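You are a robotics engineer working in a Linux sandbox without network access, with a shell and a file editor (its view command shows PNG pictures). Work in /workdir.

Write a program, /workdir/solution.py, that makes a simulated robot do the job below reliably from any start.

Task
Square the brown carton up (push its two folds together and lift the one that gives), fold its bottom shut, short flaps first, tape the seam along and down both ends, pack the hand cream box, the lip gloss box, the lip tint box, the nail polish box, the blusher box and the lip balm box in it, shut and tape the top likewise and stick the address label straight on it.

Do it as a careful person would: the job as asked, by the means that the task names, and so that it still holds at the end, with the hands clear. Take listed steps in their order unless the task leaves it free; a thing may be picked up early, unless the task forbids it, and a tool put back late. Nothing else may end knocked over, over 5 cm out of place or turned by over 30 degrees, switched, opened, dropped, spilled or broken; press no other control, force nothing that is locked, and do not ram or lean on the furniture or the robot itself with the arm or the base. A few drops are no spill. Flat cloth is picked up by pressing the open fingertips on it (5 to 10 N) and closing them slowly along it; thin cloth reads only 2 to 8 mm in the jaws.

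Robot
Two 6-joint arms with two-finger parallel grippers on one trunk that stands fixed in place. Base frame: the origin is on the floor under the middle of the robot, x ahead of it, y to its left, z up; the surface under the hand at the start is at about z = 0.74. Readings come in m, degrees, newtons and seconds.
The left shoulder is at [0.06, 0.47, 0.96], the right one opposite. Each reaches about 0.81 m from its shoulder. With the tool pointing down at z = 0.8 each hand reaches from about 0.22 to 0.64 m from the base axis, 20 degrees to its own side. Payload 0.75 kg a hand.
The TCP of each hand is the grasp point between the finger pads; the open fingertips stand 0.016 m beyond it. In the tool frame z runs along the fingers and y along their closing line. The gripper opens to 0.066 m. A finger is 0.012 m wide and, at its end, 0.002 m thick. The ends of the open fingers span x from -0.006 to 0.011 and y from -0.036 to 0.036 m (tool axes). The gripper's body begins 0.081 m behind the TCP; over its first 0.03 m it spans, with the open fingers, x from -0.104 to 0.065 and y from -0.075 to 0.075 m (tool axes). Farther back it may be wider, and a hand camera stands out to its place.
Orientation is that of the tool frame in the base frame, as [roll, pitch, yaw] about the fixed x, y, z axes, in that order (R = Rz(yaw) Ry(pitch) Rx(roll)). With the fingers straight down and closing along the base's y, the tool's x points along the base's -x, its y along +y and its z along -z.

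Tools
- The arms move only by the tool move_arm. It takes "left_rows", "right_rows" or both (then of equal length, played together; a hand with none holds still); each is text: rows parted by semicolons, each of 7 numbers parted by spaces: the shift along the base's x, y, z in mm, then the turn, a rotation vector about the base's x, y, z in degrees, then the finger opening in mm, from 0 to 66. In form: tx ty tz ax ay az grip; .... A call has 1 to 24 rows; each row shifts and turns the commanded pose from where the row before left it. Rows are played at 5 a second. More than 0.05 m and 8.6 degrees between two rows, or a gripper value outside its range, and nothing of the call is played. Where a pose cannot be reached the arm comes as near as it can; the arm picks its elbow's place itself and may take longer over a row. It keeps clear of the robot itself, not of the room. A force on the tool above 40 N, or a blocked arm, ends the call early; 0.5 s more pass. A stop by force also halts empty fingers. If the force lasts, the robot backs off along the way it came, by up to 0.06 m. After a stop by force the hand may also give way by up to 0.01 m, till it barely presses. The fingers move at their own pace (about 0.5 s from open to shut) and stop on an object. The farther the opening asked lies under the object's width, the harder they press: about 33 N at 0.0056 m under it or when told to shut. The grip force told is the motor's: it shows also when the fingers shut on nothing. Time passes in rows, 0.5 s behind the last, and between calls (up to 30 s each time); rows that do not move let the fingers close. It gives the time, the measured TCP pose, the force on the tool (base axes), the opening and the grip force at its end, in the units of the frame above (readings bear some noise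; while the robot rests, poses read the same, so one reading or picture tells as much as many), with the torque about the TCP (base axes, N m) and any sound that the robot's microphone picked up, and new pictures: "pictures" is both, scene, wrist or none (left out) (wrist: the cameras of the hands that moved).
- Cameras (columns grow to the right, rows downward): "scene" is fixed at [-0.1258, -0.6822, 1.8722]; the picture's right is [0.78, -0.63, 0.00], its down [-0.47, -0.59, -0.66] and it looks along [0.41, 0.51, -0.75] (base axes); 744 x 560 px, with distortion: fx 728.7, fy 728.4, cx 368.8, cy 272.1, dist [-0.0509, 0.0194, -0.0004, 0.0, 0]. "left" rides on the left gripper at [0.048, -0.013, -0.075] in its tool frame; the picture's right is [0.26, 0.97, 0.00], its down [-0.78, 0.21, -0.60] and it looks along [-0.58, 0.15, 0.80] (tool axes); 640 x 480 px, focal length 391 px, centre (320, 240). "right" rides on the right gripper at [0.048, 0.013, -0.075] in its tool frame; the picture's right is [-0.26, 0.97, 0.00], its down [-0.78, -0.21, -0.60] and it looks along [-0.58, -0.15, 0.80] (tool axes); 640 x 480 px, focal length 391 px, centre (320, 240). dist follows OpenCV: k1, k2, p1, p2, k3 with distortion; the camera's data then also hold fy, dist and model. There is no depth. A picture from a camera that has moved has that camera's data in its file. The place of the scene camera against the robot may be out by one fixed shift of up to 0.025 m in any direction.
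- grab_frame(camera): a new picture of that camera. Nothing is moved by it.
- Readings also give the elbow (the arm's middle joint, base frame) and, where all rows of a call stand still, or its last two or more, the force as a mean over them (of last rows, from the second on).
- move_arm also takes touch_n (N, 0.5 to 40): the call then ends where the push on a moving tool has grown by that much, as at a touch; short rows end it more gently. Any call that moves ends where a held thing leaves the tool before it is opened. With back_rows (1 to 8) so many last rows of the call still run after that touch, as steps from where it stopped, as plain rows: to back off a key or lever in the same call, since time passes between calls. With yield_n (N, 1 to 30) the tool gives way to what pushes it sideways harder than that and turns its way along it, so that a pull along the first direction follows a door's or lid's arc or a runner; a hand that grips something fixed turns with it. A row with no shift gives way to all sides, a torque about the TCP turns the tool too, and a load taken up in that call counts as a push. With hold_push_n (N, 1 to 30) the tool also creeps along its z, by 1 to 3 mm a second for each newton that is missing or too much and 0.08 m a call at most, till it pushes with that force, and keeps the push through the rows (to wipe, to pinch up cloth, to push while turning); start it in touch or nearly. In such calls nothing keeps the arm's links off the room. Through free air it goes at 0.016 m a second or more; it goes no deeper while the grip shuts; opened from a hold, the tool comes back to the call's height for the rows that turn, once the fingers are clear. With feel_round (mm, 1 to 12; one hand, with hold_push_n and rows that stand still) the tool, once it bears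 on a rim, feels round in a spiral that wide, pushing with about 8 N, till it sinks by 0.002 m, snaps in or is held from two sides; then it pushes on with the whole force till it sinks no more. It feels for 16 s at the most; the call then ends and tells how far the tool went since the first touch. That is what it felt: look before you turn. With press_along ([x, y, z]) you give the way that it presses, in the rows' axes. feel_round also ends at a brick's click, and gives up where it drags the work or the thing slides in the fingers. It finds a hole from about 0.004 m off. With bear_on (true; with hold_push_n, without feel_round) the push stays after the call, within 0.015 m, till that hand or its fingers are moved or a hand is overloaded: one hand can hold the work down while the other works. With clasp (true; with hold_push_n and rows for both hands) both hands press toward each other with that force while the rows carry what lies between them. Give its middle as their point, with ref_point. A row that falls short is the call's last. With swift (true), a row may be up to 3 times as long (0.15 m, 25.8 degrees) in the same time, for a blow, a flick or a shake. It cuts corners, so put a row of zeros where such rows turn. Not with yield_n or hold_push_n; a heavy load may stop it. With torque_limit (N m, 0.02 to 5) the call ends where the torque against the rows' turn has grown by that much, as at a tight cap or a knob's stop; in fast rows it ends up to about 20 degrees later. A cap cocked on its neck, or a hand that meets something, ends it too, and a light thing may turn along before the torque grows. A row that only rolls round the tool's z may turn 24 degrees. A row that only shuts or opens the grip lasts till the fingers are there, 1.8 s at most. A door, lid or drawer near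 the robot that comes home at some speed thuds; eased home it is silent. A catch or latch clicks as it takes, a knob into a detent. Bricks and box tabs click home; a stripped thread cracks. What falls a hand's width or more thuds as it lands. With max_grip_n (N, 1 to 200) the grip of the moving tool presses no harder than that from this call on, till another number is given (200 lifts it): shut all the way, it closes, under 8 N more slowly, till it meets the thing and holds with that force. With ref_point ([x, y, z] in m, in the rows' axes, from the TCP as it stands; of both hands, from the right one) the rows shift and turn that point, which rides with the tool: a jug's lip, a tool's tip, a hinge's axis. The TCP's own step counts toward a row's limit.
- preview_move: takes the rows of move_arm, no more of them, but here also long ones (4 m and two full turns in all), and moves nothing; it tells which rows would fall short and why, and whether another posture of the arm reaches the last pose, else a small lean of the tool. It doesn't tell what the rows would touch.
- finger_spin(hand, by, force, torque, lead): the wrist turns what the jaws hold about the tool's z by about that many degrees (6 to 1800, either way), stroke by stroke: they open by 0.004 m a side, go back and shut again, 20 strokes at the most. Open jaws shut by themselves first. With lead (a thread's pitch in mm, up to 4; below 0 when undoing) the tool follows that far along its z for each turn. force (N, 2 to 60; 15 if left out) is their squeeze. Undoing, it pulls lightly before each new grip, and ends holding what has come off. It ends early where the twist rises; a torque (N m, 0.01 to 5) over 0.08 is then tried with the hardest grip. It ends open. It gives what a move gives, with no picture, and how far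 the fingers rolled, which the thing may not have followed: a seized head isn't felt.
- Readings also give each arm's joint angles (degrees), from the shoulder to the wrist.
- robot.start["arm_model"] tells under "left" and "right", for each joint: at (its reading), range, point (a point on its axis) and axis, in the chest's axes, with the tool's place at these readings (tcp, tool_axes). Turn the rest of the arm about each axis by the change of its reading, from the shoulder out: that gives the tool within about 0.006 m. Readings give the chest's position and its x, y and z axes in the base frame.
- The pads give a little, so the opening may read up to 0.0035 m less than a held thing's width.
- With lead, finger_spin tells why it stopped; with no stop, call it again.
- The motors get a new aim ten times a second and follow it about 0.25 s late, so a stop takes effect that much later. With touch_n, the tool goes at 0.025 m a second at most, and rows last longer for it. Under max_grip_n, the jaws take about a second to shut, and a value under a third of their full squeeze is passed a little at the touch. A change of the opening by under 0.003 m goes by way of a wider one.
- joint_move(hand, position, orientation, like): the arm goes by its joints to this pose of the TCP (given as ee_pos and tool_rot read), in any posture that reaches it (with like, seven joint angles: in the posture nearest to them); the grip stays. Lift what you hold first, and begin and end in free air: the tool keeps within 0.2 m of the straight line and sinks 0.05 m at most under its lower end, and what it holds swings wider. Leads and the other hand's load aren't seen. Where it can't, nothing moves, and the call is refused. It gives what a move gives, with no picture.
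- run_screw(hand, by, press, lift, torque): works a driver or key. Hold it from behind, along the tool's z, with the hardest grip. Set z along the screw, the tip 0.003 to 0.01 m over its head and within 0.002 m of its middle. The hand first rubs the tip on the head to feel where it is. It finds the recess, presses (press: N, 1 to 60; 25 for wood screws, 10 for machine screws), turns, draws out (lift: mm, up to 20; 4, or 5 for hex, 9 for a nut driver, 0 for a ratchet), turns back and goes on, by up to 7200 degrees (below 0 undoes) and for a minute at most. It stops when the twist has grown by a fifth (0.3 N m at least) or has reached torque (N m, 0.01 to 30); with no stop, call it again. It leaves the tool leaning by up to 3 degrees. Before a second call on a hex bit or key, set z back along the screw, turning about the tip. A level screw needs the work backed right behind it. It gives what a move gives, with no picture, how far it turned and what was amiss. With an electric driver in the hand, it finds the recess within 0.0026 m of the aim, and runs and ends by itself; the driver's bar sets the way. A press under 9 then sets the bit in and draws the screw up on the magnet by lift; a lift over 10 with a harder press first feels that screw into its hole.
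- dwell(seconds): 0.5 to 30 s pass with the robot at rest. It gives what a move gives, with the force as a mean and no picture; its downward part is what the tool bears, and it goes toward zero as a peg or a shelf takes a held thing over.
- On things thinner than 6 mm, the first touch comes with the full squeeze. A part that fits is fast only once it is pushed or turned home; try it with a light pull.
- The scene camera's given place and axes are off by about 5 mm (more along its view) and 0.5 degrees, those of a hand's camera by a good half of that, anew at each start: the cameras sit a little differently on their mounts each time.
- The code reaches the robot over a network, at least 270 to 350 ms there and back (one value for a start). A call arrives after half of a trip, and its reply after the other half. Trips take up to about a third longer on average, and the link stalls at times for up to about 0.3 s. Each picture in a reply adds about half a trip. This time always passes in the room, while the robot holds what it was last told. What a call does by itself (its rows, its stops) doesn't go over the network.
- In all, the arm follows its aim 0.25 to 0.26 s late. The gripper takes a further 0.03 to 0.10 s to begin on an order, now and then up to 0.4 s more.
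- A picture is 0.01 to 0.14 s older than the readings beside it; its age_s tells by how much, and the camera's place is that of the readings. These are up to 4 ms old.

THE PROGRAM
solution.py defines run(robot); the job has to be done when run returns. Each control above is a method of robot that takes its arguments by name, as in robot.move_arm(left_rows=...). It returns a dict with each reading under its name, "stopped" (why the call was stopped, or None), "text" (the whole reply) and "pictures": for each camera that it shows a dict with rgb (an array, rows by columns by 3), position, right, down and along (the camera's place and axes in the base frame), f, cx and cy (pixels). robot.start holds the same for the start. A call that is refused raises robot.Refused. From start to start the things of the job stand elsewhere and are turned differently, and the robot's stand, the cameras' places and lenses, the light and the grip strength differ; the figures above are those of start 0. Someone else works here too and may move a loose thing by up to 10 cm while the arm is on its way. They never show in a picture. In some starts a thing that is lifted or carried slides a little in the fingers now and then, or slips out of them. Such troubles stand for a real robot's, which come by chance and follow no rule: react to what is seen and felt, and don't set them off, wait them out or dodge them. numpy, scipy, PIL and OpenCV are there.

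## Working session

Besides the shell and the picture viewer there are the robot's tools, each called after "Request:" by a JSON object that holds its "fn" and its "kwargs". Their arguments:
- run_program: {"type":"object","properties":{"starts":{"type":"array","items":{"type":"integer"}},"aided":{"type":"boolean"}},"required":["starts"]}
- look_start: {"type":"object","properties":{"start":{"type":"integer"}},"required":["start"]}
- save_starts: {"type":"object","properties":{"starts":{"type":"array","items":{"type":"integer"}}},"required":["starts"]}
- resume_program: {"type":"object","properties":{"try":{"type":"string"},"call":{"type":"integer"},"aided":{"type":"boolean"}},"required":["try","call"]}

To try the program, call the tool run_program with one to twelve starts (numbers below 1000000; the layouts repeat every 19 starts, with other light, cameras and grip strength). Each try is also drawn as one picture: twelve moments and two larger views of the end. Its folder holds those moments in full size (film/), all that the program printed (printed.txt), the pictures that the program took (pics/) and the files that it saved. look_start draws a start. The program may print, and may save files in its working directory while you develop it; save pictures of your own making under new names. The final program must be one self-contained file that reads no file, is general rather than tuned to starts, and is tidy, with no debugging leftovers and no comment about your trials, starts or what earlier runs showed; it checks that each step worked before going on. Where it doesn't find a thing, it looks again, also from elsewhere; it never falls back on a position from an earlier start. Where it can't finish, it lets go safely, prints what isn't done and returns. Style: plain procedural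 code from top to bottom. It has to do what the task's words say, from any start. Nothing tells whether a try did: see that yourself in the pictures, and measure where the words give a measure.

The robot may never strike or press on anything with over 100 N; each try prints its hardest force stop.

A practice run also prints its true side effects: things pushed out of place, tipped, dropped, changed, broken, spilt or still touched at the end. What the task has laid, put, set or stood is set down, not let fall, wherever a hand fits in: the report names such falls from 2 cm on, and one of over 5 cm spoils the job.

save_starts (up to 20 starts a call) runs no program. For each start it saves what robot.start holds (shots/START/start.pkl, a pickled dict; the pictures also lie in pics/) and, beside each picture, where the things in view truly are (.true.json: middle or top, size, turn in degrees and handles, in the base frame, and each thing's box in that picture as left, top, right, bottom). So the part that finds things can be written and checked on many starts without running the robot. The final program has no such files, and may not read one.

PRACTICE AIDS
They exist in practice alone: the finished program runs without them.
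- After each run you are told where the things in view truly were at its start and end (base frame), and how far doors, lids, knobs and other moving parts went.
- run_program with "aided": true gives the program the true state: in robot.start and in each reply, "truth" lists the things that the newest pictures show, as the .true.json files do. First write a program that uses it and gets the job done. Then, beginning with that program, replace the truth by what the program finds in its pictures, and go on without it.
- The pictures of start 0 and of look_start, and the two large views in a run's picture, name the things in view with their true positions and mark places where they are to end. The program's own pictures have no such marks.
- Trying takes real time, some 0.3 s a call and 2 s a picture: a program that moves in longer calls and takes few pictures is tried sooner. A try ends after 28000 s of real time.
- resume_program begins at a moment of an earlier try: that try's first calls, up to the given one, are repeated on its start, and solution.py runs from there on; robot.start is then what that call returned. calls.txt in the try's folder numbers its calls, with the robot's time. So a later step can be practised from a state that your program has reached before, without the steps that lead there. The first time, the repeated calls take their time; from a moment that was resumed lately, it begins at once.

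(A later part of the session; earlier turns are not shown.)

```bash
cd /workdir/dev; cat a_base.py b_vision.py
```

```text
import cv2
import numpy as np
from scipy.ndimage import map_coordinates
from scipy.spatial.transform import Rotation

TABLE = 0.74
HANDS = ("left", "right")
SIDE = {"left": 1.0, "right": -1.0}
EX, EY, EZ = np.eye(3)
rad, deg, norm = np.radians, np.degrees, np.linalg.norm

# What the program knows at the moment: last reply, commands, calibration, things.
S = {}


class Unfinished(Exception):
    """A step did not work out and cannot be made good."""


# ---------------------------------------------------------------- geometry

def vec(*v):
    return np.array(v, float)


def unit(v):
    return np.asarray(v, float) / norm(v)


def wrap(a):
    return (a + np.pi) % (2 * np.pi) - np.pi


def turn(v):
    return Rotation.from_rotvec(v).as_matrix()


def turn_of(R):
    return Rotation.from_matrix(R).as_rotvec()


def rot_y(a):
    c, s = np.cos(a), np.sin(a)
    return np.array([[c, 0, s], [0, 1, 0], [-s, 0, c]])


def rot_z(a):
    c, s = np.cos(a), np.sin(a)
    return np.array([[c, -s, 0], [s, c, 0], [0, 0, 1]])


def heading(a):
    return vec(np.cos(a), np.sin(a), 0)


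def bearing(v):
    return np.arctan2(v[1], v[0])


def tool(z, x=None, y=None):
    """Tool axes with the fingers along z and either x or y as near as may be to the one given."""
    z = unit(z)
    x = unit(np.cross(y, z)) if x is None else unit(x - z * np.dot(x, z))
    return np.column_stack([x, np.cross(z, x), z])


# ---------------------------------------------------------------- arm model

SHOULDER = {h: vec(0.06, 0.47 * SIDE[h], 0.96) for h in HANDS}
JOINT_SIGN = {"left": vec(-1, 1, 1, -1, 1, -1), "right": np.ones(6)}
LIMITS = rad([[-120, 120], [-80, 64], [30, 165], [-164, 164], [10, 116], [-164, 164]])
UPPER_ARM, FOREARM, HAND = vec(0.0595, 0, 0.3), 0.3, 0.1997
SAG = rad([0, 1.0, 1.15, 4.2, 3.2, 0])
FRICTION = rad([0.12, 0.53, 0.35, 0.17, 0.2, 0.18])
STIFFNESS = vec(65, 400, 340, 70, 130, 10)
TIP = 0.016


def chain(hand, q):
    """TCP, tool axes, and a point on and the direction of each joint's axis."""
    base = rot_z(q[0])
    upper = base @ rot_y(q[1])
    fore = upper @ rot_y(q[2])
    rolled = fore @ rot_z(q[3])
    R = rolled @ rot_y(q[4]) @ rot_z(q[5])
    elbow = SHOULDER[hand] + upper @ UPPER_ARM
    wrist = elbow + FOREARM * fore[:, 2]
    points = np.array([SHOULDER[hand], SHOULDER[hand], elbow, wrist, wrist, wrist])
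    axes = np.array([EZ, base[:, 1], base[:, 1], fore[:, 2], rolled[:, 1], R[:, 2]])
    return wrist + HAND * R[:, 2], R, points, axes


def fk(hand, q):
    return chain(hand, q)[:2]


def solve(hand, p, R, branch=1):
    """Joint angles that put the tool at p, R, whatever their limits, or None beyond the reach."""
    w = p - HAND * R[:, 2] - SHOULDER[hand]
    upper = norm(UPPER_ARM)
    c = (w @ w - upper ** 2 - FOREARM ** 2) / (2 * upper * FOREARM)
    if abs(c) > 1:
        return None
    bend, crook = np.arccos(c), np.arctan2(UPPER_ARM[0], UPPER_ARM[2])
    lift = np.arctan2(norm(w[:2]), w[2]) - crook
    lift -= np.arctan2(FOREARM * np.sin(bend), upper + FOREARM * c)
    M = (rot_z(bearing(w)) @ rot_y(lift + bend + crook)).T @ R
    return vec(bearing(w), lift, bend + crook, np.arctan2(branch * M[1, 2], branch * M[0, 2]),
               branch * np.arccos(np.clip(M[2, 2], -1, 1)), np.arctan2(branch * M[2, 1], -branch * M[2, 0]))


def room_in_joints(q):
    """How far the joints are from their limits, the stretched elbow and the straight wrist."""
    return -1.0 if q is None else min((q - LIMITS[:, 0]).min(), (LIMITS[:, 1] - q).min())


def ik(hand, p, R, slack=0.0):
    q = solve(hand, p, R)
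    return q if room_in_joints(q) > -slack else None


def sag(hand, q):
    """How far each joint hangs beyond its command under the arm's own weight."""
    p, R, points, axes = chain(hand, q)
    masses = ((points[2], 1.0, 2), (points[3], 1.0, 3), (p - 0.1 * R[:, 2], 0.8, 6))
    load = np.zeros(6)
    for at, mass, joints in masses:
        load[:joints] -= mass * np.cross(axes, at - points)[:joints, 2]
    return SAG * load


def give(hand, q, force):
    """How far each joint gives way when the fingertips push with a force."""
    p, R, points, axes = chain(hand, q)
    return np.cross(axes, p + TIP * R[:, 2] - points) @ force / STIFFNESS


def read_pose(hand, reply):
    R = Rotation.from_euler("xyz", reply[hand + "_tool_rot"], degrees=True).as_matrix()
    return np.array(reply[hand + "_ee_pos"], float), R


def read_joints(hand, reply):
    q = rad(np.delete(reply[hand + "_joint angles"], 2)) * JOINT_SIGN[hand]
    finer = solve(hand, *read_pose(hand, reply), 1 if q[4] > 0 else -1)
    return finer if finer is not None and np.abs(finer - q).max() < 0.01 else q


def joints(hand):
    return read_joints(hand, S["reply"]) + S["offset"][hand]


def where(hand):
    """The tool's true pose, by the last reading and the calibration."""
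    return fk(hand, joints(hand))


def aim(hand):
    """The pose the tool was last sent to."""
    return fk(hand, S["q"][hand])


def width(hand):
    return S["reply"][hand + "_width"]


# ---------------------------------------------------------------- motion

def call(name, **arguments):
    """Call a control. Readings that its reply lacks are kept from the one before."""
    S["reply"] = {**S["reply"], "pictures": {}, **getattr(S["robot"], name)(**arguments)}
    return S["reply"]


def command_pose(hand, q):
    """The command that brings the joints to q in spite of offset, sag and friction."""
    drag = np.clip(S["drag"][hand] + (q - S["q"][hand]) / rad(0.25), -1, 1)
    S["drag"][hand], S["q"][hand] = drag, q
    extra = FRICTION * drag + give(hand, q, S["push"][hand]) - sag(hand, q)
    return fk(hand, q - S["offset"][hand] + extra)


def row_text(hand, q, grip):
    (p0, R0), (p1, R1) = S["command"][hand], command_pose(hand, q)
    shift, swing = p1 - p0, turn_of(R1 @ R0.T)
    shift *= min(1, 0.0495 / max(norm(shift), 1e-9))
    swing *= min(1, rad(8.5) / max(norm(swing), 1e-9))
    S["command"][hand], S["grip"][hand] = (p0 + shift, turn(swing) @ R0), grip
    return " ".join("%.3f" % v for v in (*shift * 1000, *deg(swing), grip * 1000))


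def take_stop(hands):
    """After a stop the robot's command is near the measured pose."""
    for h in hands:
        S["command"][h], S["q"][h], S["drag"][h] = read_pose(h, S["reply"]), joints(h), np.zeros(6)
    S["unsure"] = set(HANDS)


def trim(hand):
    """In free air, what the tool is off its aim tells where the robot's command truly stands."""
    share = 1.0 if hand in S["unsure"] else 0.5
    S["unsure"].discard(hand)
    (p0, R0), (p1, R1), (p, R) = aim(hand), where(hand), S["command"][hand]
    S["command"][hand] = p + share * (p1 - p0), turn(share * turn_of(R1 @ R0.T)) @ R


def play(tracks, pictures=None, **options):
    """Play a list of (joints, opening) for each hand. False if the robot stopped on the way."""
    count = max(len(t) for t in tracks.values())
    for start in range(0, count, 24):
        span = range(start, min(start + 24, count))
        rows = {h + "_rows": ";".join(row_text(h, *t[min(k, len(t) - 1)]) for k in span)
                for h, t in tracks.items()}
        if pictures and span[-1] == count - 1:
            rows["pictures"] = pictures
        reply = call("move_arm", **rows, **options)
        if reply["stopped"] or "out of reach" in reply["text"]:
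            take_stop(tracks)
            return False
    return True


def between(a, b, t):
    return a[0] + (b[0] - a[0]) * t, turn(turn_of(b[1] @ a[1].T) * t) @ a[1]


def rows_needed(a, b, speed):
    angle = deg(norm(turn_of(b[1] @ a[1].T)))
    return int(np.ceil(max(norm(b[0] - a[0]) / (speed * 0.2), angle / min(7.0, speed * 60), 1)))


def track_through(hand, poses, slack=0.0):
    """Joint angles along the poses, or None if they do not follow each other within the limits."""
    track = []
    for p, R in poses:
        q = ik(hand, p, R, slack)
        if q is None or (track and np.abs(q - track[-1]).max() > 1.0):
            return None
        track.append(q)
    return track


def move(paths, speed=0.1, grip=None, rest=0, **options):
    """Move the hands in step, in straight lines through their lists of poses."""
    last = {h: aim(h) for h in paths}
    poses = {h: [] for h in paths}
    for k in range(max(len(p) for p in paths.values())):
        goal = {h: p[min(k, len(p) - 1)] for h, p in paths.items()}
        count = max(rows_needed(last[h], goal[h], speed) for h in paths)
        for h in paths:
            poses[h] += [between(last[h], goal[h], (i + 1) / count) for i in range(count)]
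        last = goal
    tracks = {}
    for h in paths:
        track = track_through(h, [aim(h)] + poses[h] + poses[h][-1:] * rest, rad(5))
        if track is None:
            raise Unfinished("the %s hand cannot reach %s" % (h, np.round(last[h][0], 2)))
        opening = (grip or {}).get(h, S["grip"][h])
        tracks[h] = [(q, opening) for q in track[1:]]
    return play(tracks, **options)


def go(hand, p, R=None, speed=0.1, grip=None, **options):
    goal = (np.asarray(p, float), aim(hand)[1] if R is None else R)
    return move({hand: [goal]}, speed, None if grip is None else {hand: grip}, **options)


def set_grip(hand, opening, rest=2, **options):
    return play({hand: [(S["q"][hand], opening)] * (1 + rest)}, **options)


def joint_line(hand, q0, q1, step=0.04):
    count = max(1, int(np.abs(q1 - q0).max() / rad(14)))
    for _ in range(60):
        track = [q0 + (q1 - q0) * k / count for k in range(count + 1)]
        poses = [fk(hand, q) for q in track]
        if all(norm(b[0] - a[0]) < step and norm(turn_of(b[1] @ a[1].T)) < rad(7.3)
               for a, b in zip(poses, poses[1:])):
            break
        count += 1 + count // 10
    return track[1:]


def joint_track(hand, stations):
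    track = [S["q"][hand]]
    for q in stations:
        track += joint_line(hand, track[-1], q)
    return track[1:]


def swing(goals, grip=None, rest=0, **options):
    """Move the hands by their joints, in straight lines through their lists of postures."""
    tracks = {h: joint_track(h, stations) + stations[-1:] * rest for h, stations in goals.items()}
    return play({h: [(q, (grip or {}).get(h, S["grip"][h])) for q in t] for h, t in tracks.items()}, **options)


def jump(hand, q):
    """Let the robot find its own way to a posture; this also makes its command known."""
    before = {key: S[key][hand] for key in ("q", "drag")}
    p, R = command_pose(hand, q)
    try:
        call("joint_move", hand=hand, position=p.tolist(),
             orientation=Rotation.from_matrix(R).as_euler("xyz", degrees=True).tolist(),
             like=np.insert(deg(q * JOINT_SIGN[hand]), 2, 0).tolist())
    except S["robot"].Refused:
        S["q"][hand], S["drag"][hand] = before["q"], before["drag"]
        return False
    S["command"][hand] = p, R
    S["unsure"].discard(hand)
    if S["reply"]["stopped"]:
        take_stop([hand])
    return not S["reply"]["stopped"]


def begin(robot):
    S.clear()
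    S.update(robot=robot, reply=robot.start, command={}, q={}, drag={},
             grip={h: 0.066 for h in HANDS}, offset={h: np.zeros(6) for h in HANDS},
             push={h: np.zeros(3) for h in HANDS},
             things={}, held={h: np.zeros((0, 4)) for h in HANDS},
             mount={c: np.zeros(6) for c in HANDS + ("scene",)})
    take_stop(HANDS)


# ---------------------------------------------------------------- cameras

CAMERA_AT = {h: vec(0.0483, -0.0128 * SIDE[h], -0.075) for h in HANDS}
CAMERA_AXES = {h: tool(vec(-0.577, 0.153 * SIDE[h], 0.802), x=vec(0.256 * SIDE[h], 0.967, 0)) for h in HANDS}
FINGER_CORNERS = np.array([[0.008, -0.0337, TIP], [0.008, 0.0337, TIP]])


def shot_of(name, reply):
    """A picture with what is needed to tell later where its camera truly was."""
    picture = reply["pictures"][name]
    u, _, v = np.linalg.svd(np.column_stack([picture[k] for k in ("right", "down", "along")]))
    rgb = np.asarray(picture["rgb"])
    logs = np.log(cv2.GaussianBlur(rgb.astype(np.float32), (0, 0), 0.9) + 2)
    shot = {"name": name, "rgb": rgb, "at": np.array(picture["position"], float), "axes": u @ v,
            "f": vec(picture["f"], picture.get("fy", picture["f"])), "centre": vec(picture["cx"], picture["cy"]),
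            "dist": np.array(picture.get("dist", np.zeros(5)), float), "light": logs.mean(2),
            "red": logs[..., 0] - 1.3 * logs[..., 1] + 0.3 * logs[..., 2], "warm": logs[..., 0] - logs[..., 2],
            "q": {h: read_joints(h, reply) for h in HANDS}, "width": {h: reply[h + "_width"] for h in HANDS}}
    return shot


def snap(name):
    last = S["reply"]
    return shot_of(name, last if name in (last.get("pictures") or {}) else call("grab_frame", camera=name))


def camera(shot, offset=None, mount=None):
    """The true place and axes of a picture's camera, with its lens."""
    name = shot["name"]
    mount = S["mount"][name] if mount is None else mount
    if name == "scene":
        at, axes = shot["at"] + mount[:3], turn(mount[3:]) @ shot["axes"]
    else:
        p0, R0 = fk(name, shot["q"][name])
        p1, R1 = fk(name, shot["q"][name] + (S["offset"][name] if offset is None else offset))
        at = p1 + R1 @ (R0.T @ (shot["at"] - p0) + mount[:3])
        axes = R1 @ turn(mount[3:]) @ R0.T @ shot["axes"]
    return {"at": at, "axes": axes, "f": shot["f"], "centre": shot["centre"], "dist": shot["dist"]}


def project(cam, points):
    d = (np.asarray(points) - cam["at"]) @ cam["axes"]
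    xy = d[..., :2] / np.maximum(d[..., 2:], 1e-3)
    r2 = np.minimum((xy ** 2).sum(-1, keepdims=True), 1.5)
    return cam["centre"] + cam["f"] * xy * (1 + cam["dist"][0] * r2 + cam["dist"][1] * r2 ** 2)


def on_level(cam, pixels, z):
    """Where the rays through these pixels meet the level plane at height z."""
    xy = (np.asarray(pixels, float) - cam["centre"]) / cam["f"]
    xy = xy / (1 + cam["dist"][0] * (xy ** 2).sum(-1, keepdims=True))
    rays = np.concatenate([xy, np.ones_like(xy[..., :1])], -1) @ cam["axes"].T
    return cam["at"] + rays * (z - cam["at"][2]) / rays[..., 2:]


def sample(image, pixels, outside=np.nan):
    return map_coordinates(image, [pixels[..., 1], pixels[..., 0]], order=1, cval=outside, output=np.float32)


def view_pose(hand, eye, target, roll=0.0):
    """Tool pose that has the camera at eye and the target in the clear part of its picture."""
    along = unit(target - eye)
    outward = heading(bearing(eye - SHOULDER[hand]) + roll)
    R = tool(along, y=outward + 0.5 * EZ) @ turn(-0.13 * EX) @ CAMERA_AXES[hand].T
    return eye - R @ CAMERA_AT[hand], R


def dark_mask(shot):
    """Pixels that show the robot, the floor or other large dark and colourless things."""
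    if "dark" not in shot:
        level = np.percentile(shot["light"], 85)
        dark = (shot["light"] < level - 1.5) | ((shot["light"] < level - 0.75) & (shot["warm"] < 0.33))
        size = 5 if shot["name"] == "scene" else 11
        dark = cv2.morphologyEx(dark.astype(np.uint8), cv2.MORPH_OPEN, np.ones((size, size)))
        shot["dark"] = cv2.dilate(dark, np.ones((5, 5))).astype(np.float32)
    return shot["dark"]


def least_squares(residuals, x, sigma, x0=None, steps=4):
    """Gauss-Newton with a Cauchy loss on the residuals and a normal prior around x0."""
    x0 = x.copy() if x0 is None else x0
    free = np.nonzero(sigma > 0)[0]
    for _ in range(steps):
        r = residuals(x)
        J = np.column_stack([(residuals(x + np.eye(len(x))[k] * 1e-5) - r) / 1e-5 for k in free])
        w = 1 / (1 + r ** 2)
        H = J.T @ (J * w[:, None]) + np.diag(sigma[free] ** -2.0)
        x = x.copy()
        x[free] -= np.linalg.solve(H, J.T @ (w * r) + (x - x0)[free] / sigma[free] ** 2)
    return x


# ---------------------------------------------------------------- the carton as twelve boards

LONG, SHORT, DEEP, FLAP, BOARD = 0.2, 0.14, 0.096, 0.072, 0.003
FLAT = rad(2.4)


def boards(p, R, shear, flaps):
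    """Centres, axes and half sizes of the four walls, the bottom flaps and the top flaps.

    p is the middle of the inner face of the front wall. In R, x runs along that wall to the
    fold that gives, y from bottom to top and z into the carton. Each four go front, right,
    back, left; a flap's angle is 0 in line with its wall and 90 degrees when shut."""
    up = vec(np.cos(shear), 0, np.sin(shear))
    corner = [-LONG / 2 * EX, LONG / 2 * EX, LONG / 2 * EX + SHORT * up, -LONG / 2 * EX + SHORT * up]
    centres, axes, halves = np.zeros((12, 3)), np.zeros((12, 3, 3)), np.zeros((12, 3))
    for k, along in enumerate((EX, up, -EX, -up)):
        inward = vec(-along[2], 0, along[0])
        length, hinge = ((LONG, DEEP / 2), (SHORT, DEEP / 2 - 0.0035))[k % 2]
        centres[k] = corner[k] + along * length / 2 - inward * BOARD / 2
        axes[k], halves[k] = (along, EY, inward), (length / 2, DEEP / 2, BOARD / 2)
        for n, end in ((k + 4, -EY), (k + 8, EY)):
            c, s = np.cos(flaps[n - 4]), np.sin(flaps[n - 4])
            out = end * c + inward * s
            centres[n] = centres[k] + end * hinge + out * FLAP / 2
            axes[n], halves[n] = (along, out, inward * c - end * s), (length / 2 - BOARD, FLAP / 2, BOARD / 2)
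    return p + centres @ R.T, axes @ R.T, halves


def flat_carton(x, y, yaw):
    return boards(vec(x, y, TABLE + BOARD), rot_z(yaw), FLAT, np.zeros(8))


def first_hit(boxes, eye, points):
    """How far along the way from eye to each point (1 is the point) a box is first met."""
    centres, axes, halves = boxes
    start = np.einsum("bij,bj->bi", axes, eye - centres)[:, None]
    way = (points - eye) @ axes.transpose(0, 2, 1) + 1e-12
    a, b = (-halves[:, None] - start) / way, (halves[:, None] - start) / way
    enter, leave = np.minimum(a, b).max(2), np.maximum(a, b).min(2)
    return np.where((enter < leave) & (leave > 0), enter, np.inf).min(0)


def edge_samples(halves, spacing):
    """Points on the edges of boxes, in each box's own axes: box, point, direction."""
    rows = []
    for k, half in enumerate(halves):
        for i in range(3):
            count = int(2 * half[i] / spacing)
            for a in (-1, 1):
                for b in (-1, 1):
                    for t in (np.arange(count) + 0.5) / max(count, 1) * 2 - 1:
                        rows.append([k, *np.roll([t, a, b], i) * half, i])
    rows = np.array(rows)
    return rows[:, 0].astype(int), rows[:, 1:4], rows[:, 4].astype(int)


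def on_boxes(boxes, index, local):
    return boxes[0][index] + np.einsum("ni,nij->nj", local, boxes[1][index])


def outline(boxes, cam, spacing=0.009):
    """Edge points that lie on the boxes' outline in a picture, with the outward normals there."""
    index, local, axis = edge_samples(boxes[2], spacing)
    points = on_boxes(boxes, index, local)
    out = np.cross(points - cam["at"], boxes[1][index, axis])
    out /= norm(out, axis=1)[:, None] + 1e-12
    free = [np.isinf(first_hit(boxes, cam["at"], points + out * d)) for d in (2e-4, -2e-4)]
    out[free[1]] *= -1
    keep = (free[0] ^ free[1]) & np.isinf(first_hit(boxes, cam["at"], points + out * 0.004))
    keep &= (points - cam["at"]) @ cam["axes"][:, 2] > 0.03
    return index[keep], local[keep], points[keep], boxes[1][index, axis][keep], out[keep]


def profiles(images, cam, points, along, out, reach):
    """Pixels of edge points, unit normals there, and each image sampled along those normals."""
    pixels = project(cam, points)
    t = project(cam, points + along * 1e-4) - pixels
    t /= norm(t, axis=1)[:, None] + 1e-12
    n = t[:, ::-1] * (1, -1)
    n *= np.where(((project(cam, points + out * 1e-4) - pixels) * n).sum(1) < 0, -1, 1)[:, None]
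    steps = np.arange(-reach - 3, reach + 4)
    grid = (pixels[:, None, None] + n[:, None, None] * steps[None, :, None, None]
            + t[:, None, None] * np.array([-3, -1, 1, 3])[None, None, :, None])
    return pixels, n, [sample(image, grid).mean(2) for image in images]


def peaks(score):
    """Sub-pixel place (from the middle) and height of the highest value in each row."""
    score = np.nan_to_num(score)
    rows, k = np.arange(len(score)), np.clip(score.argmax(1), 1, score.shape[1] - 2)
    a, b, c = score[rows, k - 1], score[rows, k], score[rows, k + 1]
    return k + np.clip((a - c) / np.minimum(2 * (a - 2 * b + c), -1e-9), -0.5, 0.5) - score.shape[1] // 2, b


def fall(values):
    """How much the values drop across each place of their rows, three places in from the ends."""
    return (values[:, 1:-5] + values[:, 2:-4] - values[:, 4:-2] - values[:, 5:-1]) / 2


def flat_matches(shot, cam, boxes, reach):
    """Points of the flat carton's outline and slits, and the lines in the picture they lie on."""
    index, local, points, along, out = outline(boxes, cam)
    own = np.nanmedian(sample(shot["red"], project(cam, on_boxes(boxes, index, local * 0.5))))
    red = np.clip(shot["red"], own - 0.05, own + 0.015)
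    pixels, n, (red, dark) = profiles((red, dark_mask(shot)), cam, points, along, out, reach)
    shift, height = peaks(fall(red) * (dark[:, :-6] + dark[:, 6:] == 0))
    good = height > 0.009
    slit_index = np.repeat([6, 10], 10)
    slit_local = np.tile(np.linspace([0.1, -0.028, 0], [0.1, 0.028, 0], 10), (2, 1))
    axes = boxes[1][slit_index]
    slit_pixels, m, (light,) = profiles((shot["light"],), cam, on_boxes(boxes, slit_index, slit_local),
                                        axes[:, 1], axes[:, 0], reach + 2)
    slit_shift, depth = peaks(np.minimum(light[:, :-10], light[:, 10:]) - light[:, 5:-5])
    deep = depth > 0.12
    normals = np.vstack([n[good], m[deep]])
    found = np.vstack([(pixels + n * shift[:, None])[good], (slit_pixels + m * slit_shift[:, None])[deep]])
    return (np.concatenate([index[good], slit_index[deep]]), np.vstack([local[good], slit_local[deep]]),
            normals, (found * normals).sum(1))


def misfit(cam, boxes, match):
    index, local, normals, offsets = match
    return (project(cam, on_boxes(boxes, index, local)) * normals).sum(1) - offsets


# ---------------------------------------------------------------- finding the flat carton, calibrating

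def table_map(shot, cam, z, cell=0.004):
    """Grid of points over the table, and their pixels in a picture."""
    x, y = np.meshgrid(np.arange(0.08, 0.84, cell), np.arange(-0.5, 0.56, cell), indexing="ij")
    points = np.stack([x, y, np.full_like(x, z)], -1)
    pixels = project(cam, points)
    pixels[(points - cam["at"]) @ cam["axes"][:, 2] < 0.03] = -9
    return points, pixels


def search_flat(shot, cam, near=None, reach=0.06):
    """Best place (x, y, yaw) of the flat carton in one picture, and how well it fits."""
    points, pixels = table_map(shot, cam, TABLE + 0.009)
    red, warm, light = (sample(shot[k], pixels) for k in ("red", "warm", "light"))
    seen = sample(dark_mask(shot), pixels, 1.0) == 0
    brown = seen & (np.nan_to_num(warm) > 0.6 * np.nanmedian(warm[seen]))
    level = np.median(red[brown])
    red = np.where(seen, np.clip(red, level - 0.06, level + 0.06), np.nan)
    steps = [np.nan_to_num(np.clip(np.roll(red, -1, k) - np.roll(red, 1, k), -0.03, 0.03)) / 0.03 for k in (0, 1)]
    inner = cv2.erode(brown.astype(np.uint8), np.ones((3, 3))) > 0
    groove = cv2.morphologyEx(np.nan_to_num(light), cv2.MORPH_BLACKHAT, np.ones((5, 5))) * inner
    layers = [cv2.GaussianBlur(v.astype(np.float32), (0, 0), 1.2)
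              for v in (*steps, np.clip(groove / 0.3, 0, 1), seen & ~brown)]
    u, v = np.meshgrid(*[np.arange(-56, 57) * 0.004] * 2, indexing="ij")
    best = (-np.inf, None)
    for yaw in rad(np.arange(0, 360, 3)) if near is None else near[2] + rad(np.arange(-150 * reach, 151 * reach, 1.5)):
        a, b = u * np.cos(yaw) + v * np.sin(yaw), v * np.cos(yaw) - u * np.sin(yaw)
        inside = np.clip(np.minimum(0.168 - abs(a), 0.119 - abs(b)) / 0.004 + 0.5, 0, 1)
        slit = np.clip(1 - abs(a + 0.03) / 0.004, 0, 1) * (abs(b) > 0.048) * (abs(b) < 0.116)
        kernels = (*np.gradient(inside), 2 * slit, -0.1 * inside)
        score = sum(cv2.filter2D(m, -1, k.astype(np.float32), borderType=cv2.BORDER_CONSTANT)
                    for m, k in zip(layers, kernels))
        if near is not None:
            score -= 999 * (norm(points - vec(*near[:2], TABLE) - 0.07 * heading(near[2]), axis=-1) > reach)
        k = np.unravel_index(score.argmax(), score.shape)
        if score[k] > best[0]:
            best = (score[k], vec(*(points[k] - 0.07 * heading(yaw))[:2], wrap(yaw)))
    return best[1], best[0]


def match_flat_alone(shot, near):
    """Match the flat carton in one picture whose camera may be a few degrees off."""
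    cam = camera(shot)
    boxes = flat_carton(*search_flat(shot, cam, near)[0])
    x, middle = np.zeros(6), boxes[0].mean(0)

    def shifted(x):
        return dict(cam, at=middle + turn(x[3:]) @ (cam["at"] - middle) + x[:3], axes=turn(x[3:]) @ cam["axes"])

    for reach in (12, 8, 5, 3):
        match = flat_matches(shot, shifted(x), boxes, reach)
        x = least_squares(lambda x: misfit(shifted(x), boxes, match) / (reach / 4), x,
                          vec(0.006, 0.006, 0.006, 0.03, 0.03, 0.03), np.zeros(6), 2)
    return match


def finger_corners(hand, shots):
    """Pixels of the two open fingertips' upper corners; the fingers are dark in all pictures."""
    light = np.max([s["light"] for s in shots], 0)
    cam, (p, R) = camera(shots[0]), fk(hand, shots[0]["q"][hand] + S["offset"][hand])
    corners = []
    for guess, side in zip(project(cam, p + FINGER_CORNERS @ R.T).astype(int), (1, -1)):
        patch = np.exp(light[guess[1] - 40:guess[1] + 40, guess[0] - 40:guess[0] + 40])
        rows, columns = np.nonzero(patch < np.mean(np.percentile(patch, [5, 60])))
        k = np.argmax(columns * side * (1.0 if side == SIDE[hand] else 0.3) - rows)
        corners.append(guess - 40 + (columns[k], rows[k]))
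    return np.array(corners, float)


def calibrate(shots, place):
    """Joint offsets, camera mounts and the flat carton's place, from several pictures of it."""
    matches = [match_flat_alone(s, place) for s in shots]
    own = {h: [s for s in shots if s["name"] == h] for h in HANDS}
    corners = {h: finger_corners(h, own[h]) for h in HANDS}
    arm = [*rad([1.3, 0.4, 0.4, 2.8, 1.5, 2.8]), *[0.003] * 3, *[0.005] * 3]
    sigma = vec(*arm, *arm, *[0.015] * 3, *[0.009] * 3, 1, 1, 1)
    x0 = vec(*np.zeros(30), *place)

    def parts(x):
        return {"left": (x[:6], x[6:12]), "right": (x[12:18], x[18:24]), "scene": (None, x[24:30])}

    def residuals(x, scale):
        boxes, part = flat_carton(*x[30:]), parts(x)
        r = [misfit(camera(s, *part[s["name"]]), boxes, m) / scale for s, m in zip(shots, matches)]
        for h in HANDS:
            p, R = fk(h, own[h][0]["q"][h] + part[h][0])
            seen = project(camera(own[h][0], *part[h]), p + FINGER_CORNERS @ R.T)
            r.append(np.tile((seen - corners[h]).ravel() / (2 * scale), 12))
        return np.concatenate(r)

    x = x0
    for scale in (20, 8, 3):
        x = least_squares(lambda x: residuals(x, scale), x, sigma, x0, 2)
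    for reach in (5, 3):
        matches = [flat_matches(s, camera(s, *parts(x)[s["name"]]), flat_carton(*x[30:]), reach) for s in shots]
        x = least_squares(lambda x: residuals(x, 1.5), x, sigma, x0, 2)
    fits = [np.sum(abs(misfit(camera(s, *parts(x)[s["name"]]), flat_carton(*x[30:]), m)) < 1.5)
            for s, m in zip(shots, matches)]
    return parts(x), x[30:], fits
```

```bash
cd /workdir/dev; cat c_plan.py e_survey.py f_see.py g_handle.py
```

```text
# ---------------------------------------------------------------- keeping clear

# Balls (x, y, z, radius) that cover a finger, and the rest of the hand, in tool axes.
FINGER_BALLS = np.array([[3, 2, 11, 6], [2, 5, -4, 10], [0, 9, -24, 16], [0, 11, -50, 24]]) / 1000
HAND_BALLS = np.array([[0, y, -94, 22] for y in (-58, -29, 0, 29, 58)]
                      + [[50, 0, -90, 18], [28, 0, -95, 20], [-97, 0, -115, 30], [-60, 0, -112, 24],
                         [-8, 0, -125, 34], [-8, 0, -162, 34], [0, 0, -200, 36]]) / 1000
DOWN = tool(-EZ, x=-EX)
LIFTS = ((0.05, 0), (0, 0.05), (0.1, 0), (0.07, 0.07), (0.15, 0))


def block(centre, yaw, half):
    """An upright box, in the form that boards() gives."""
    return np.array([centre], float), rot_z(yaw).T[None], np.array([half], float)


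def joined(boxes):
    return tuple(np.concatenate(part) for part in zip(*boxes))


FURNITURE = joined([block((0.5, 0, TABLE - 0.5), 0, (1, 2, 0.5)), block((-0.3, 0, 0.33), 0, (0.5, 2, 0.5)),
                    (np.array([[0.80, 0, 0.85]]), rot_y(rad(20)).T[None], np.array([[0.12, 0.45, 0.25]]))])


def balls_of(hand, q, opening=None, fingers=True):
    """Balls that cover the arm, the hand and what it holds."""
    p, R, points, _ = chain(hand, q)
    gap = vec(0, (S["grip"][hand] if opening is None else opening) / 2, 0, 0)
    local = [HAND_BALLS]
    if fingers:
        local += [FINGER_BALLS + gap, (FINGER_BALLS + gap) * (1, -1, 1, 1), S["held"][hand]]
    local = np.vstack(local)
    forearm = np.linspace(points[3], points[2], 7)[1:]
    return np.vstack([np.column_stack([p + local[:, :3] @ R.T, local[:, 3]]),
                      np.column_stack([forearm, np.full(6, 0.036)])])


def surroundings(leave_out=()):
    """Boxes for the furniture and for all things whose place is known."""
    things = dict(S["things"], **({"carton": box_boards(S["box"])} if "box" in S else {}))
    return joined([FURNITURE] + [boxes for name, boxes in things.items() if name not in leave_out])


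def gap_to_boxes(balls, boxes):
    centres, axes, halves = boxes
    beyond = np.abs((balls[None, :, :3] - centres[:, None]) @ axes.transpose(0, 2, 1)) - halves[:, None]
    return (norm(np.maximum(beyond, 0), axis=2) + np.minimum(beyond.max(2), 0) - balls[:, 3]).min()


def gap_between(a, b):
    return (norm(a[:, None, :3] - b[None, :, :3], axis=2) - a[:, 3:] - b[:, 3]).min()


def other_hand(hand):
    return HANDS[hand == "left"]


def finer(poses, step=0.03):
    """The poses, with more between them."""
    result = poses[:1]
    for a, b in zip(poses, poses[1:]):
        count = rows_needed(a, b, step * 5)
        result += [between(a, b, (k + 1) / count) for k in range(count)]
    return result


def merit(paths, opening=None, leave_out=()):
    """How much room the joints and the hands' bodies have along paths; below 0 they won't do."""
    boxes, worst, swept = surroundings(leave_out), np.inf, {}
    for h, path in paths.items():
        track = track_through(h, finer(path))
        if track is None:
            return -1.0
        worst = min(worst, 0.1 * min(room_in_joints(q) for q in track),
                    *(gap_to_boxes(balls_of(h, q, fingers=False), boxes) for q in track))
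        swept[h] = [balls_of(h, ik(h, *pose), opening) for pose in path]
    if len(paths) == 2:
        worst = min(worst, *(gap_between(a, b) for a, b in zip(swept["left"], swept["right"])))
    return worst


def best_of(candidates, enough=0.02, **options):
    """Of several sets of paths, the first with enough room, or else the one with the most."""
    best = (0.0, None)
    for paths in candidates:
        best = max(best, (merit(paths, **options), paths), key=lambda item: item[0])
        if best[0] >= enough:
            break
    if best[1] is None:
        raise Unfinished("the hands have no room for their next move")
    return best[1]


def way_to(hand, goal, beside, opening, margin=0.02):
    """Postures to go through to reach a goal, clear of the things and of the other arm's balls."""
    boxes, start = surroundings(), S["q"][hand]

    def gap(q):
        balls = balls_of(hand, q, opening)
        return min(gap_to_boxes(balls, boxes), gap_between(balls, beside))

    def length(a, b):
        return np.abs((b - a) * (0.6, 0.5, 0.4, 0.2, 0.22, 0.13)).sum()

    def free(a, b):
        for t in np.linspace(0, 1, int(length(a, b) / 0.025) + 3)[1:-1]:
            q = a + (b - a) * t
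            if gap(q) < min(margin, *(g - 0.004 + 0.05 * length(q, end) for end, g in ends)):
                return False
        return True

    def raised(q):
        p, R = fk(hand, q)
        return [r for r in (ik(hand, p + up * EZ - back * R[:, 2], R) for up, back in LIFTS) if r is not None]

    def shortened(way):
        k = next(k for k in range(len(way) - 1, 0, -1) if k == 1 or free(way[0], way[k]))
        return way[k:] if k == len(way) - 1 else way[k:k + 1] + shortened(way[k:])

    ends = [(start, gap(start)), (goal, gap(goal))]
    if free(start, goal):
        return [goal]
    random = np.random.default_rng(0)
    trees, hints = ([[start]], [[goal]]), (raised(start), raised(goal))
    for attempt in range(600):
        own = attempt % 2
        if hints[own]:
            q = hints[own].pop(0)
        else:
            q = start + (goal - start) * random.uniform() + rad([0, -25, -5, 0, 0, 0]) * random.uniform(0, 2)
            q = np.clip(q + random.normal(size=6) * (0.2 + attempt / 500), *LIMITS.T)
        if gap(q) > margin:
            branch, rest = (min(trees[k], key=lambda way: length(way[-1], q)) for k in (own, 1 - own))
            if free(branch[-1], q):
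                trees[own].append(branch + [q])
                if free(q, rest[-1]):
                    return shortened((branch + [q] + rest[::-1])[::1 - 2 * own])
    return None


def travel(goals, grip=None, **options):
    """Take one hand or both to postures through free air."""
    grip = {h: (grip or {}).get(h, S["grip"][h]) for h in goals}
    wide = {h: max(S["grip"][h], grip.get(h, 0)) for h in HANDS}
    for order in (list(goals), list(goals)[::-1]):
        at, ways = dict(S["q"]), {}
        for h in order:
            o = other_hand(h)
            ways[h], at[h] = way_to(h, goals[h], balls_of(o, at[o], wide[o]), wide[h]), goals[h]
        if all(way is not None for way in ways.values()):
            break
    else:
        raise Unfinished("there is no free way for the hands")
    together = [ways]
    if len(ways) == 2:
        tracks = [joint_track(h, ways[h]) for h in HANDS]
        if any(gap_between(*(balls_of(h, t[min(k, len(t) - 1)], wide[h]) for h, t in zip(HANDS, tracks))) < 0.015
               for k in range(max(map(len, tracks)))):
            together = [{h: ways[h]} for h in order]
    for part in together:
        if not swing(part, grip, rest=1, **options):
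            raise Unfinished("a hand was stopped on its way")
        for h in part:
            trim(h)


def enter(paths, grip=None, **options):
    """Take the hands to the first poses of their paths."""
    travel({h: ik(h, *path[0]) for h, path in paths.items()}, grip, **options)


def parked(hand):
    return ik(hand, vec(0.30, 0.50 * SIDE[hand], 1.06), DOWN)


def park(*hands):
    travel({h: parked(h) for h in hands})


def look(hand, eye, target):
    """A picture of the target by a hand's camera, from as near to eye as the arm has room."""
    boxes, o = surroundings(), other_hand(hand)
    beside = balls_of(o, S["q"][o])
    for back in (0, 0.03, 0.06, 0.1, 0.15):
        place = eye + back * unit(SHOULDER[hand] + 0.15 * EZ - eye)
        options = []
        for roll in rad(np.arange(0, 360, 20)):
            axes = tool(target - place, y=heading(bearing(place - SHOULDER[hand])) + 0.5 * EZ) @ rot_z(roll)
            R = axes @ turn(-0.15 * EX) @ CAMERA_AXES[hand].T
            q = ik(hand, place - R @ CAMERA_AT[hand], R)
            if q is not None:
                balls = balls_of(hand, q, 0.066)
                if min(gap_to_boxes(balls, boxes), gap_between(balls, beside)) > 0.025:
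                    options.append((np.abs(q - S["q"][hand]).sum() + abs(q[3]), q))
        if options:
            travel({hand: min(options, key=lambda item: item[0])[1]}, {hand: 0.066}, pictures="wrist")
            return snap(hand)
    return None

# ---------------------------------------------------------------- first look

def hand_points(p, R):
    """A few points on the outside of the gripper and its cameras."""
    local = [(0, 0.036, TIP), (0, -0.036, TIP), (0.065, 0, -0.08), (-0.104, 0, -0.085), (-0.1, 0, -0.125),
             (0.025, 0.075, -0.08), (0.025, -0.075, -0.08), (-0.025, 0.075, -0.08), (-0.025, -0.075, -0.08)]
    return p + np.array(local) @ R.T


def clear_above(hand, q0, q1, floor):
    """Whether the gripper keeps above a height, and off the card, on a way by the joints."""
    points = np.vstack([hand_points(*fk(hand, q0 + (q1 - q0) * t)) for t in np.linspace(0, 1, 12)])
    return points[:, 2].min() > floor and np.all(points[:, 0] < 0.60 + 0.4 * np.minimum(points[:, 2] - TABLE, 0.3))


def view_posture(hand, eye, target, roll, near, floor=0.87):
    """A posture that looks at the target from eye, or from a place nearer to the shoulder."""
    for back in np.arange(0, 0.21, 0.03):
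        place = eye - back * heading(bearing(eye - SHOULDER[hand]))
        for share in (1, 0.6, 0.2):
            q = ik(hand, *view_pose(hand, place, target, roll * share))
            if q is not None and q[4] > 0.3 and abs(q[3]) < 1.5 and q[2] > 0.65 and clear_above(hand, q, q, floor):
                return q
    return None


def survey():
    """Find the flat carton and calibrate both arms and all cameras on it."""
    for h in HANDS:
        if not jump(h, parked(h)):
            raise Unfinished("the %s arm does not move" % h)
    scene = snap("scene")
    place, _ = search_flat(scene, camera(scene))
    middle = vec(*place[:2], TABLE) + 0.07 * heading(place[2])
    shots = [scene]
    for h, other in (HANDS, HANDS[::-1]):
        s = SIDE[h]
        views = (((-0.04, 0.22 * s, 0.29), 0), ((0.02, 0.12 * s, 0.28), -70 * s), ((-0.08, 0.10 * s, 0.27), 20 * s),
                 ((-0.16, 0.02 * s, 0.28), 90 * s), ((-0.19, 0.12 * s, 0.25), 0))
        for shift, roll in views:
            q = view_posture(h, middle + shift, middle, rad(roll), S["q"][h])
            if q is not None and clear_above(h, S["q"][h], q, 0.85):
                swing({h: [q]}, rest=2, pictures="wrist")
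                shots.append(snap(h))
        swing({h: [parked(h)]})
    parts, place, fits = calibrate(shots, place)
    for name, (offset, mount) in parts.items():
        S["mount"][name] = mount
        if name in HANDS:
            S["offset"][name] = offset
            S["q"][name] = S["q"][name] + offset
    S["flat"] = place
    print("carton at", place, deg(place[2]), fits)



# ---------------------------------------------------------------- looking at the carton

def both_views(target, height=0.27):
    """Pictures of a place by both hands, each from its own side."""
    shots = [look(h, target + vec(-0.08, 0.17 * SIDE[h], height), target) for h in HANDS]
    return [s for s in shots if s is not None]


def see_flat():
    """Measure the flat carton's place anew."""
    shots = both_views(flat_middle(S["flat"]))
    place, _ = max((search_flat(s, camera(s), S["flat"], 0.16) for s in shots), key=lambda found: found[1])
    for reach in (10, 6, 3):
        matches = [flat_matches(s, camera(s), flat_carton(*place), reach) for s in shots]
        place = least_squares(lambda x: np.concatenate([misfit(camera(s), flat_carton(*x), m) * 3 / reach
                                                        for s, m in zip(shots, matches)]), place, np.ones(3), steps=2)
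    S["flat"] = place
    t=T('brown carton'); say('see_flat',place[:2]-S['off'][:2],deg(place[2]),t and (t['centre'],t['yaw']))


# ---------------------------------------------------------------- moving the carton with both hands

SPRING, CREASE = rad(50), (0.32, 0.16)
OUTER = vec(LONG / 2 + BOARD, DEEP / 2, SHORT / 2 + BOARD)


def box_boards(box):
    """The twelve boards of a carton given by its middle, axes, shear and flap angles."""
    up = vec(np.cos(box["shear"]), 0, np.sin(box["shear"]))
    return boards(box["at"] - box["R"] @ up * SHORT / 2, box["R"], box["shear"], box["flaps"])


def box_corners(box):
    centres, axes, halves = box_boards(box)
    signs = np.array([[a, b, c] for a in (-1, 1) for b in (-1, 1) for c in (-1, 1)])
    return (centres[:, None] + np.einsum("si,bi,bij->bsj", signs, halves, axes)).reshape(-1, 3)


def tip_pose(point, R, local=(0.003, 0, TIP)):
    """The tool pose that has a point of the fingertips at the given place."""
    return point - R @ np.array(local), R


def wall_touch(point, normal, lean, angle):
    """Fingertips on a wall, with the hand leaning from the wall's normal toward a direction along it."""
    z = -(normal * np.cos(angle) + lean * np.sin(angle))
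    return tip_pose(point, tool(z, x=-lean), (-0.002, 0, TIP))


def carried(pose, before, after):
    """A pose that moves along with the carton."""
    R = after["R"] @ before["R"].T
    return after["at"] + R @ (pose[0] - before["at"]), R @ pose[1]


def shifted(pose, by):
    return pose[0] + by, pose[1]


def long_axis(box):
    """The direction of the seam, pointing to the left."""
    return box["R"][:, 0] * np.sign(box["R"][1, 0])


def clasp_path(stations, hand, rise, lean, angle, swivel):
    """A hand's way to an end wall of the carton, along with it through the stations, and off it again.

    Without a swivel the hand turns with the carton; with one it keeps that heading."""
    box = stations[0]
    normal = long_axis(box) * SIDE[hand]
    point, across = box["at"] + normal * OUTER[0] + rise, np.cross(EZ, long_axis(box))
    touch = wall_touch(point, rot_z(swivel or 0) @ normal, across * np.cos(lean) + EZ * np.sin(lean), angle)
    way = [carried(touch, box, s) for s in stations]
    if swivel is not None:
        way = [shifted(touch, carried((point, touch[1]), box, s)[0] - point) for s in stations]
    last = stations[-1]["R"] @ box["R"].T @ normal
    return [shifted(touch, 0.025 * normal + 0.02 * EZ)] + way + [shifted(way[-1], 0.02 * last + 0.02 * EZ)]


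def clasp(stations, rise, attitudes, opening, force=4.0):
    """Clasp the carton's end walls between the fingertips of both hands and take it through some poses."""
    stations, paths = [S["box"]] + stations, {}
    for h in HANDS:
        paths.update(best_of(({h: clasp_path(stations, h, rise, *a)} for a in attitudes), leave_out=("carton",)))
    enter(paths, {h: opening for h in HANDS})
    move({h: paths[h][1:2] for h in HANDS}, 0.05)
    for k, station in enumerate(stations):
        axis = station["R"] @ stations[0]["R"].T @ long_axis(stations[0])
        S["push"] = {h: -force * SIDE[h] * axis for h in HANDS}
        move({h: [paths[h][k + 1]] for h in HANDS}, 0.1, rest=0 if k else 2)
        st()
    relax()
    move({h: paths[h][-1:] for h in HANDS}, 0.05)
    S["box"] = resting(stations[-1])


def shove(place, seam, lift=0.0):
    """Bring the standing carton to a place, with its seam along a heading."""
    box = S["box"]
    angle = wrap(seam - bearing(long_axis(box)))
    count = 1 + int(abs(angle) / rad(22))
    stations = [dict(box, R=rot_z(angle * k / count) @ box["R"],
                     at=box["at"] + (place - box["at"]) * (1, 1, 0) * k / count + lift * EZ) for k in range(1, count + 1)]
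    attitudes = [(np.pi / 2, rad(a), angle / 2 + rad(off)) for off in (0, -10, -20, -30, 10) for a in (55, 62)]
    clasp(stations + [resting(stations[-1])], 0.022 * EZ, attitudes, 0.0)


def tumble(place):
    """Turn the carton over by a quarter, its upper side away from the robot."""
    box = S["box"]
    axis = long_axis(box)
    stations = []
    for share, gap in ((0, 0.008), (0.33, 0.012), (0.67, 0.012), (1, 0.012), (1, -0.002)):
        R = rot_z(share * wrap(np.pi / 2 - bearing(axis))) @ turn(axis * share * np.pi / 2) @ box["R"]
        stations.append(resting(dict(box, R=R, at=box["at"] + share * (place - box["at"])), gap))
    attitudes = [(rad(lean), rad(a), None) for a in (45, 55, 35, 25) for lean in (90, 70, 80, 60, 110, 50)]
    clasp(stations, 0.035 * np.cross(EZ, axis), attitudes, 0.05)


def hinge(box, flap):
    """A flap's hinge: its middle, and the directions along it, along the open flap and into the carton."""
    centres, axes, _ = box_boards(dict(box, flaps=np.zeros(8)))
    along, out, inward = axes[4 + flap]
    return centres[4 + flap] - out * FLAP / 2, along, out, inward


def resting(box, gap=0.0):
    """The carton raised or lowered until its lowest corner is a gap above the table."""
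    return dict(box, at=box["at"] + EZ * (TABLE + gap - box_corners(box)[:, 2].min()))


def stand_up(place, yaw):
    """Pinch the uppermost flap that faces the robot and stand the lying carton on its other end."""
    box = S["box"]
    flap = max(range(8), key=lambda k: hinge(box, k)[0][2] - hinge(box, k)[2][0])
    middle, along, out, inward = hinge(box, flap)
    axis = unit(np.cross(out, EZ))
    stations = []
    for share, gap in ((0.3, 0.004), (0.65, 0.01), (1, 0.015), (1, -0.003)):
        R = rot_z(share * wrap(yaw - bearing(axis))) @ turn(axis * share * np.pi / 2) @ box["R"]
        stations.append(resting(dict(box, R=R, at=box["at"] + share * (place - box["at"])), gap))
    candidates = []
    for skew in rad([20, -20, 27, -27, 35, -35, 5, -5, 48, -48]):
        for h in sorted(HANDS, key=lambda h: -SIDE[h] * (middle[1] - 0.02)):
            for flip in (1, -1):
                R = tool(along * np.sin(skew) - out * np.cos(skew), y=flip * inward)
                grasp, first = (tip_pose(middle + out * (FLAP - 0.024), turn(axis * a) @ R) for a in (0, rad(24)))
                way = [shifted(first, -0.04 * first[1][:, 2]), first] + [carried(grasp, box, s) for s in stations]
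                candidates.append({h: way + [shifted(way[-1], -0.045 * way[-1][1][:, 2])]})
    paths = best_of(candidates, leave_out=("carton",))
    (h, path), = paths.items()
    travel({h: ik(h, *path[0]), other_hand(h): parked(other_hand(h))}, {h: 0.05})
    move({h: path[1:2]}, 0.06)
    set_grip(h, 0)
    st()
    for pose in path[2:-1]:
        move({h: [pose]}, 0.1); st()
    set_grip(h, 0.05)
    move({h: path[-1:]}, 0.06)
    S["box"] = resting(stations[-1])


def upper_flaps(box):
    """The short and the long flaps at the end of the carton that is up."""
    first = 0 if box["R"][2, 1] < 0 else 4
    return (first + 1, first + 3), (first, first + 2)


def on_flap(box, flap, angle, radius, face=1):
    """A point on the outer (1) or inner (-1) face of a flap that is folded in by an angle."""
    middle, _, out, inward = hinge(box, flap)
    c, s = np.cos(angle), np.sin(angle)
    return middle + radius * (out * c + inward * s) + face * BOARD / 2 * (out * s - inward * c)


def flap_push(box, flap, angle, radius, face):
    """The force that it takes to hold a flap at an angle."""
    _, _, out, inward = hinge(box, flap)
    moment = CREASE[flap % 2] * face * np.clip(2 * face * (angle - box["flaps"][flap]) / SPRING, 0, 1)
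    return (inward * np.cos(angle) - out * np.sin(angle)) * moment / radius


def relax():
    S["push"] = {h: np.zeros(3) for h in HANDS}


def flap_path(box, flap, hand, steps, face, slant):
    """The closed fingers' way to a flap, along with it through steps of (angle, radius, lean), and off it."""
    _, along, _, inward = hinge(box, flap)
    sideways = along * np.sign(along[1]) * SIDE[hand] * np.tan(slant)
    way = []
    for angle, radius, lean in steps:
        point = on_flap(box, flap, rad(angle), radius, face)
        if face > 0 > angle:
            point = on_flap(box, flap, rad(angle), FLAP) - (FLAP - radius) * EZ
        R = tool(inward * np.tan(rad(lean)) - EZ - sideways, x=-inward if (flap % 2 == 1) == (face > 0) else inward)
        toward = face * (inward * np.cos(rad(angle)) - EZ * np.sin(rad(angle)))
        way.append(tip_pose(point, R, (0.003 + 0.005 * np.clip(4 * toward @ R[:, 0], -1, 1), 0, TIP)))
    back = [shifted(pose, 0.004 * EZ) for pose in way[-2:-4:-1]]
    return [shifted(way[0], 0.06 * EZ)] + way + back + [shifted(back[-1], 0.07 * EZ - 0.02 * R[:, 2])]


def bend_pair(pair, steps, face, slants, seconds):
    """Bend two facing flaps at once, one with each hand, so that the light carton stays put."""
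    box = S["box"]
    options = [dict(zip(HANDS, order)) for order in (pair, pair[::-1])]
    options = [flaps for flaps in options if hinge(box, flaps["left"])[0][1] > hinge(box, flaps["right"])[0][1] - 0.1]
    paths = best_of(({h: flap_path(box, flaps[h], h, steps, face, rad(slant)) for h in HANDS}
                     for slant in slants for flaps in options), 0.01, opening=0.0, leave_out=("carton",))
    flaps = {h: min(pair, key=lambda k: norm(hinge(box, k)[0] - paths[h][1][0])) for h in HANDS}
    enter(paths, {h: 0.0 for h in HANDS})
    for k, (angle, radius, _) in enumerate(steps):
        S["push"] = {h: flap_push(box, flaps[h], rad(angle), radius, face) for h in HANDS}
        move({h: [paths[h][k + 1]] for h in HANDS}, 0.06); st()
        if max(norm(where(h)[0] - aim(h)[0]) for h in HANDS) > 0.025:
            break
    else:
        call("dwell", seconds=seconds); truth_box()
    relax()
    move({h: paths[h][len(steps) + 1:] for h in HANDS}, 0.08); truth_box()
    box["flaps"][list(pair)] = rad(steps[-1][0]) - face * SPRING


def lead_in(pair, lean):
    """Steps that gather two flaps from wherever they stand until they are upright."""
    first = deg(S["box"]["flaps"][list(pair)].min()) - 24
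    return [(angle, 0.056, lean) for angle in np.linspace(min(first, -15), 0, 2 + int(abs(first) / 35))]


def fold_short_flaps():
    """Push both short flaps in, and on past their place, so that they stay shut."""
    pair = upper_flaps(S["box"])[0]
    steps = [(20, 0.055, 35), (45, 0.052, 35), (70, 0.047, 35), (95, 0.04, 35), (130, 0.025, 30), (151, 0.021, 24)]
    bend_pair(pair, lead_in(pair, 35) + steps, 1, (0,), 12)


def fold_long_flaps():
    """Press both long flaps shut once; they spring half open again."""
    pair = upper_flaps(S["box"])[1]
    steps = [(20, 0.056, 30), (45, 0.052, 30), (70, 0.048, 30), (92, 0.044, 30)]
    bend_pair(pair, lead_in(pair, 30) + steps, 1, (0, 15, -15, 30), 12)


def spread_flaps():
    """Bend all four upper flaps outward, to make room for the hand."""
    steps = [(angle, 0.058, 0) for angle in (20, 0, -30, -60, -90, -118)]
    for pair, slants in list(zip(upper_flaps(S["box"]), ((0,), (16, 20, 24, 28, 35))))[int(os.environ.get('K',1)):]:
        bend_pair(pair, steps, -1, slants, 8)
```

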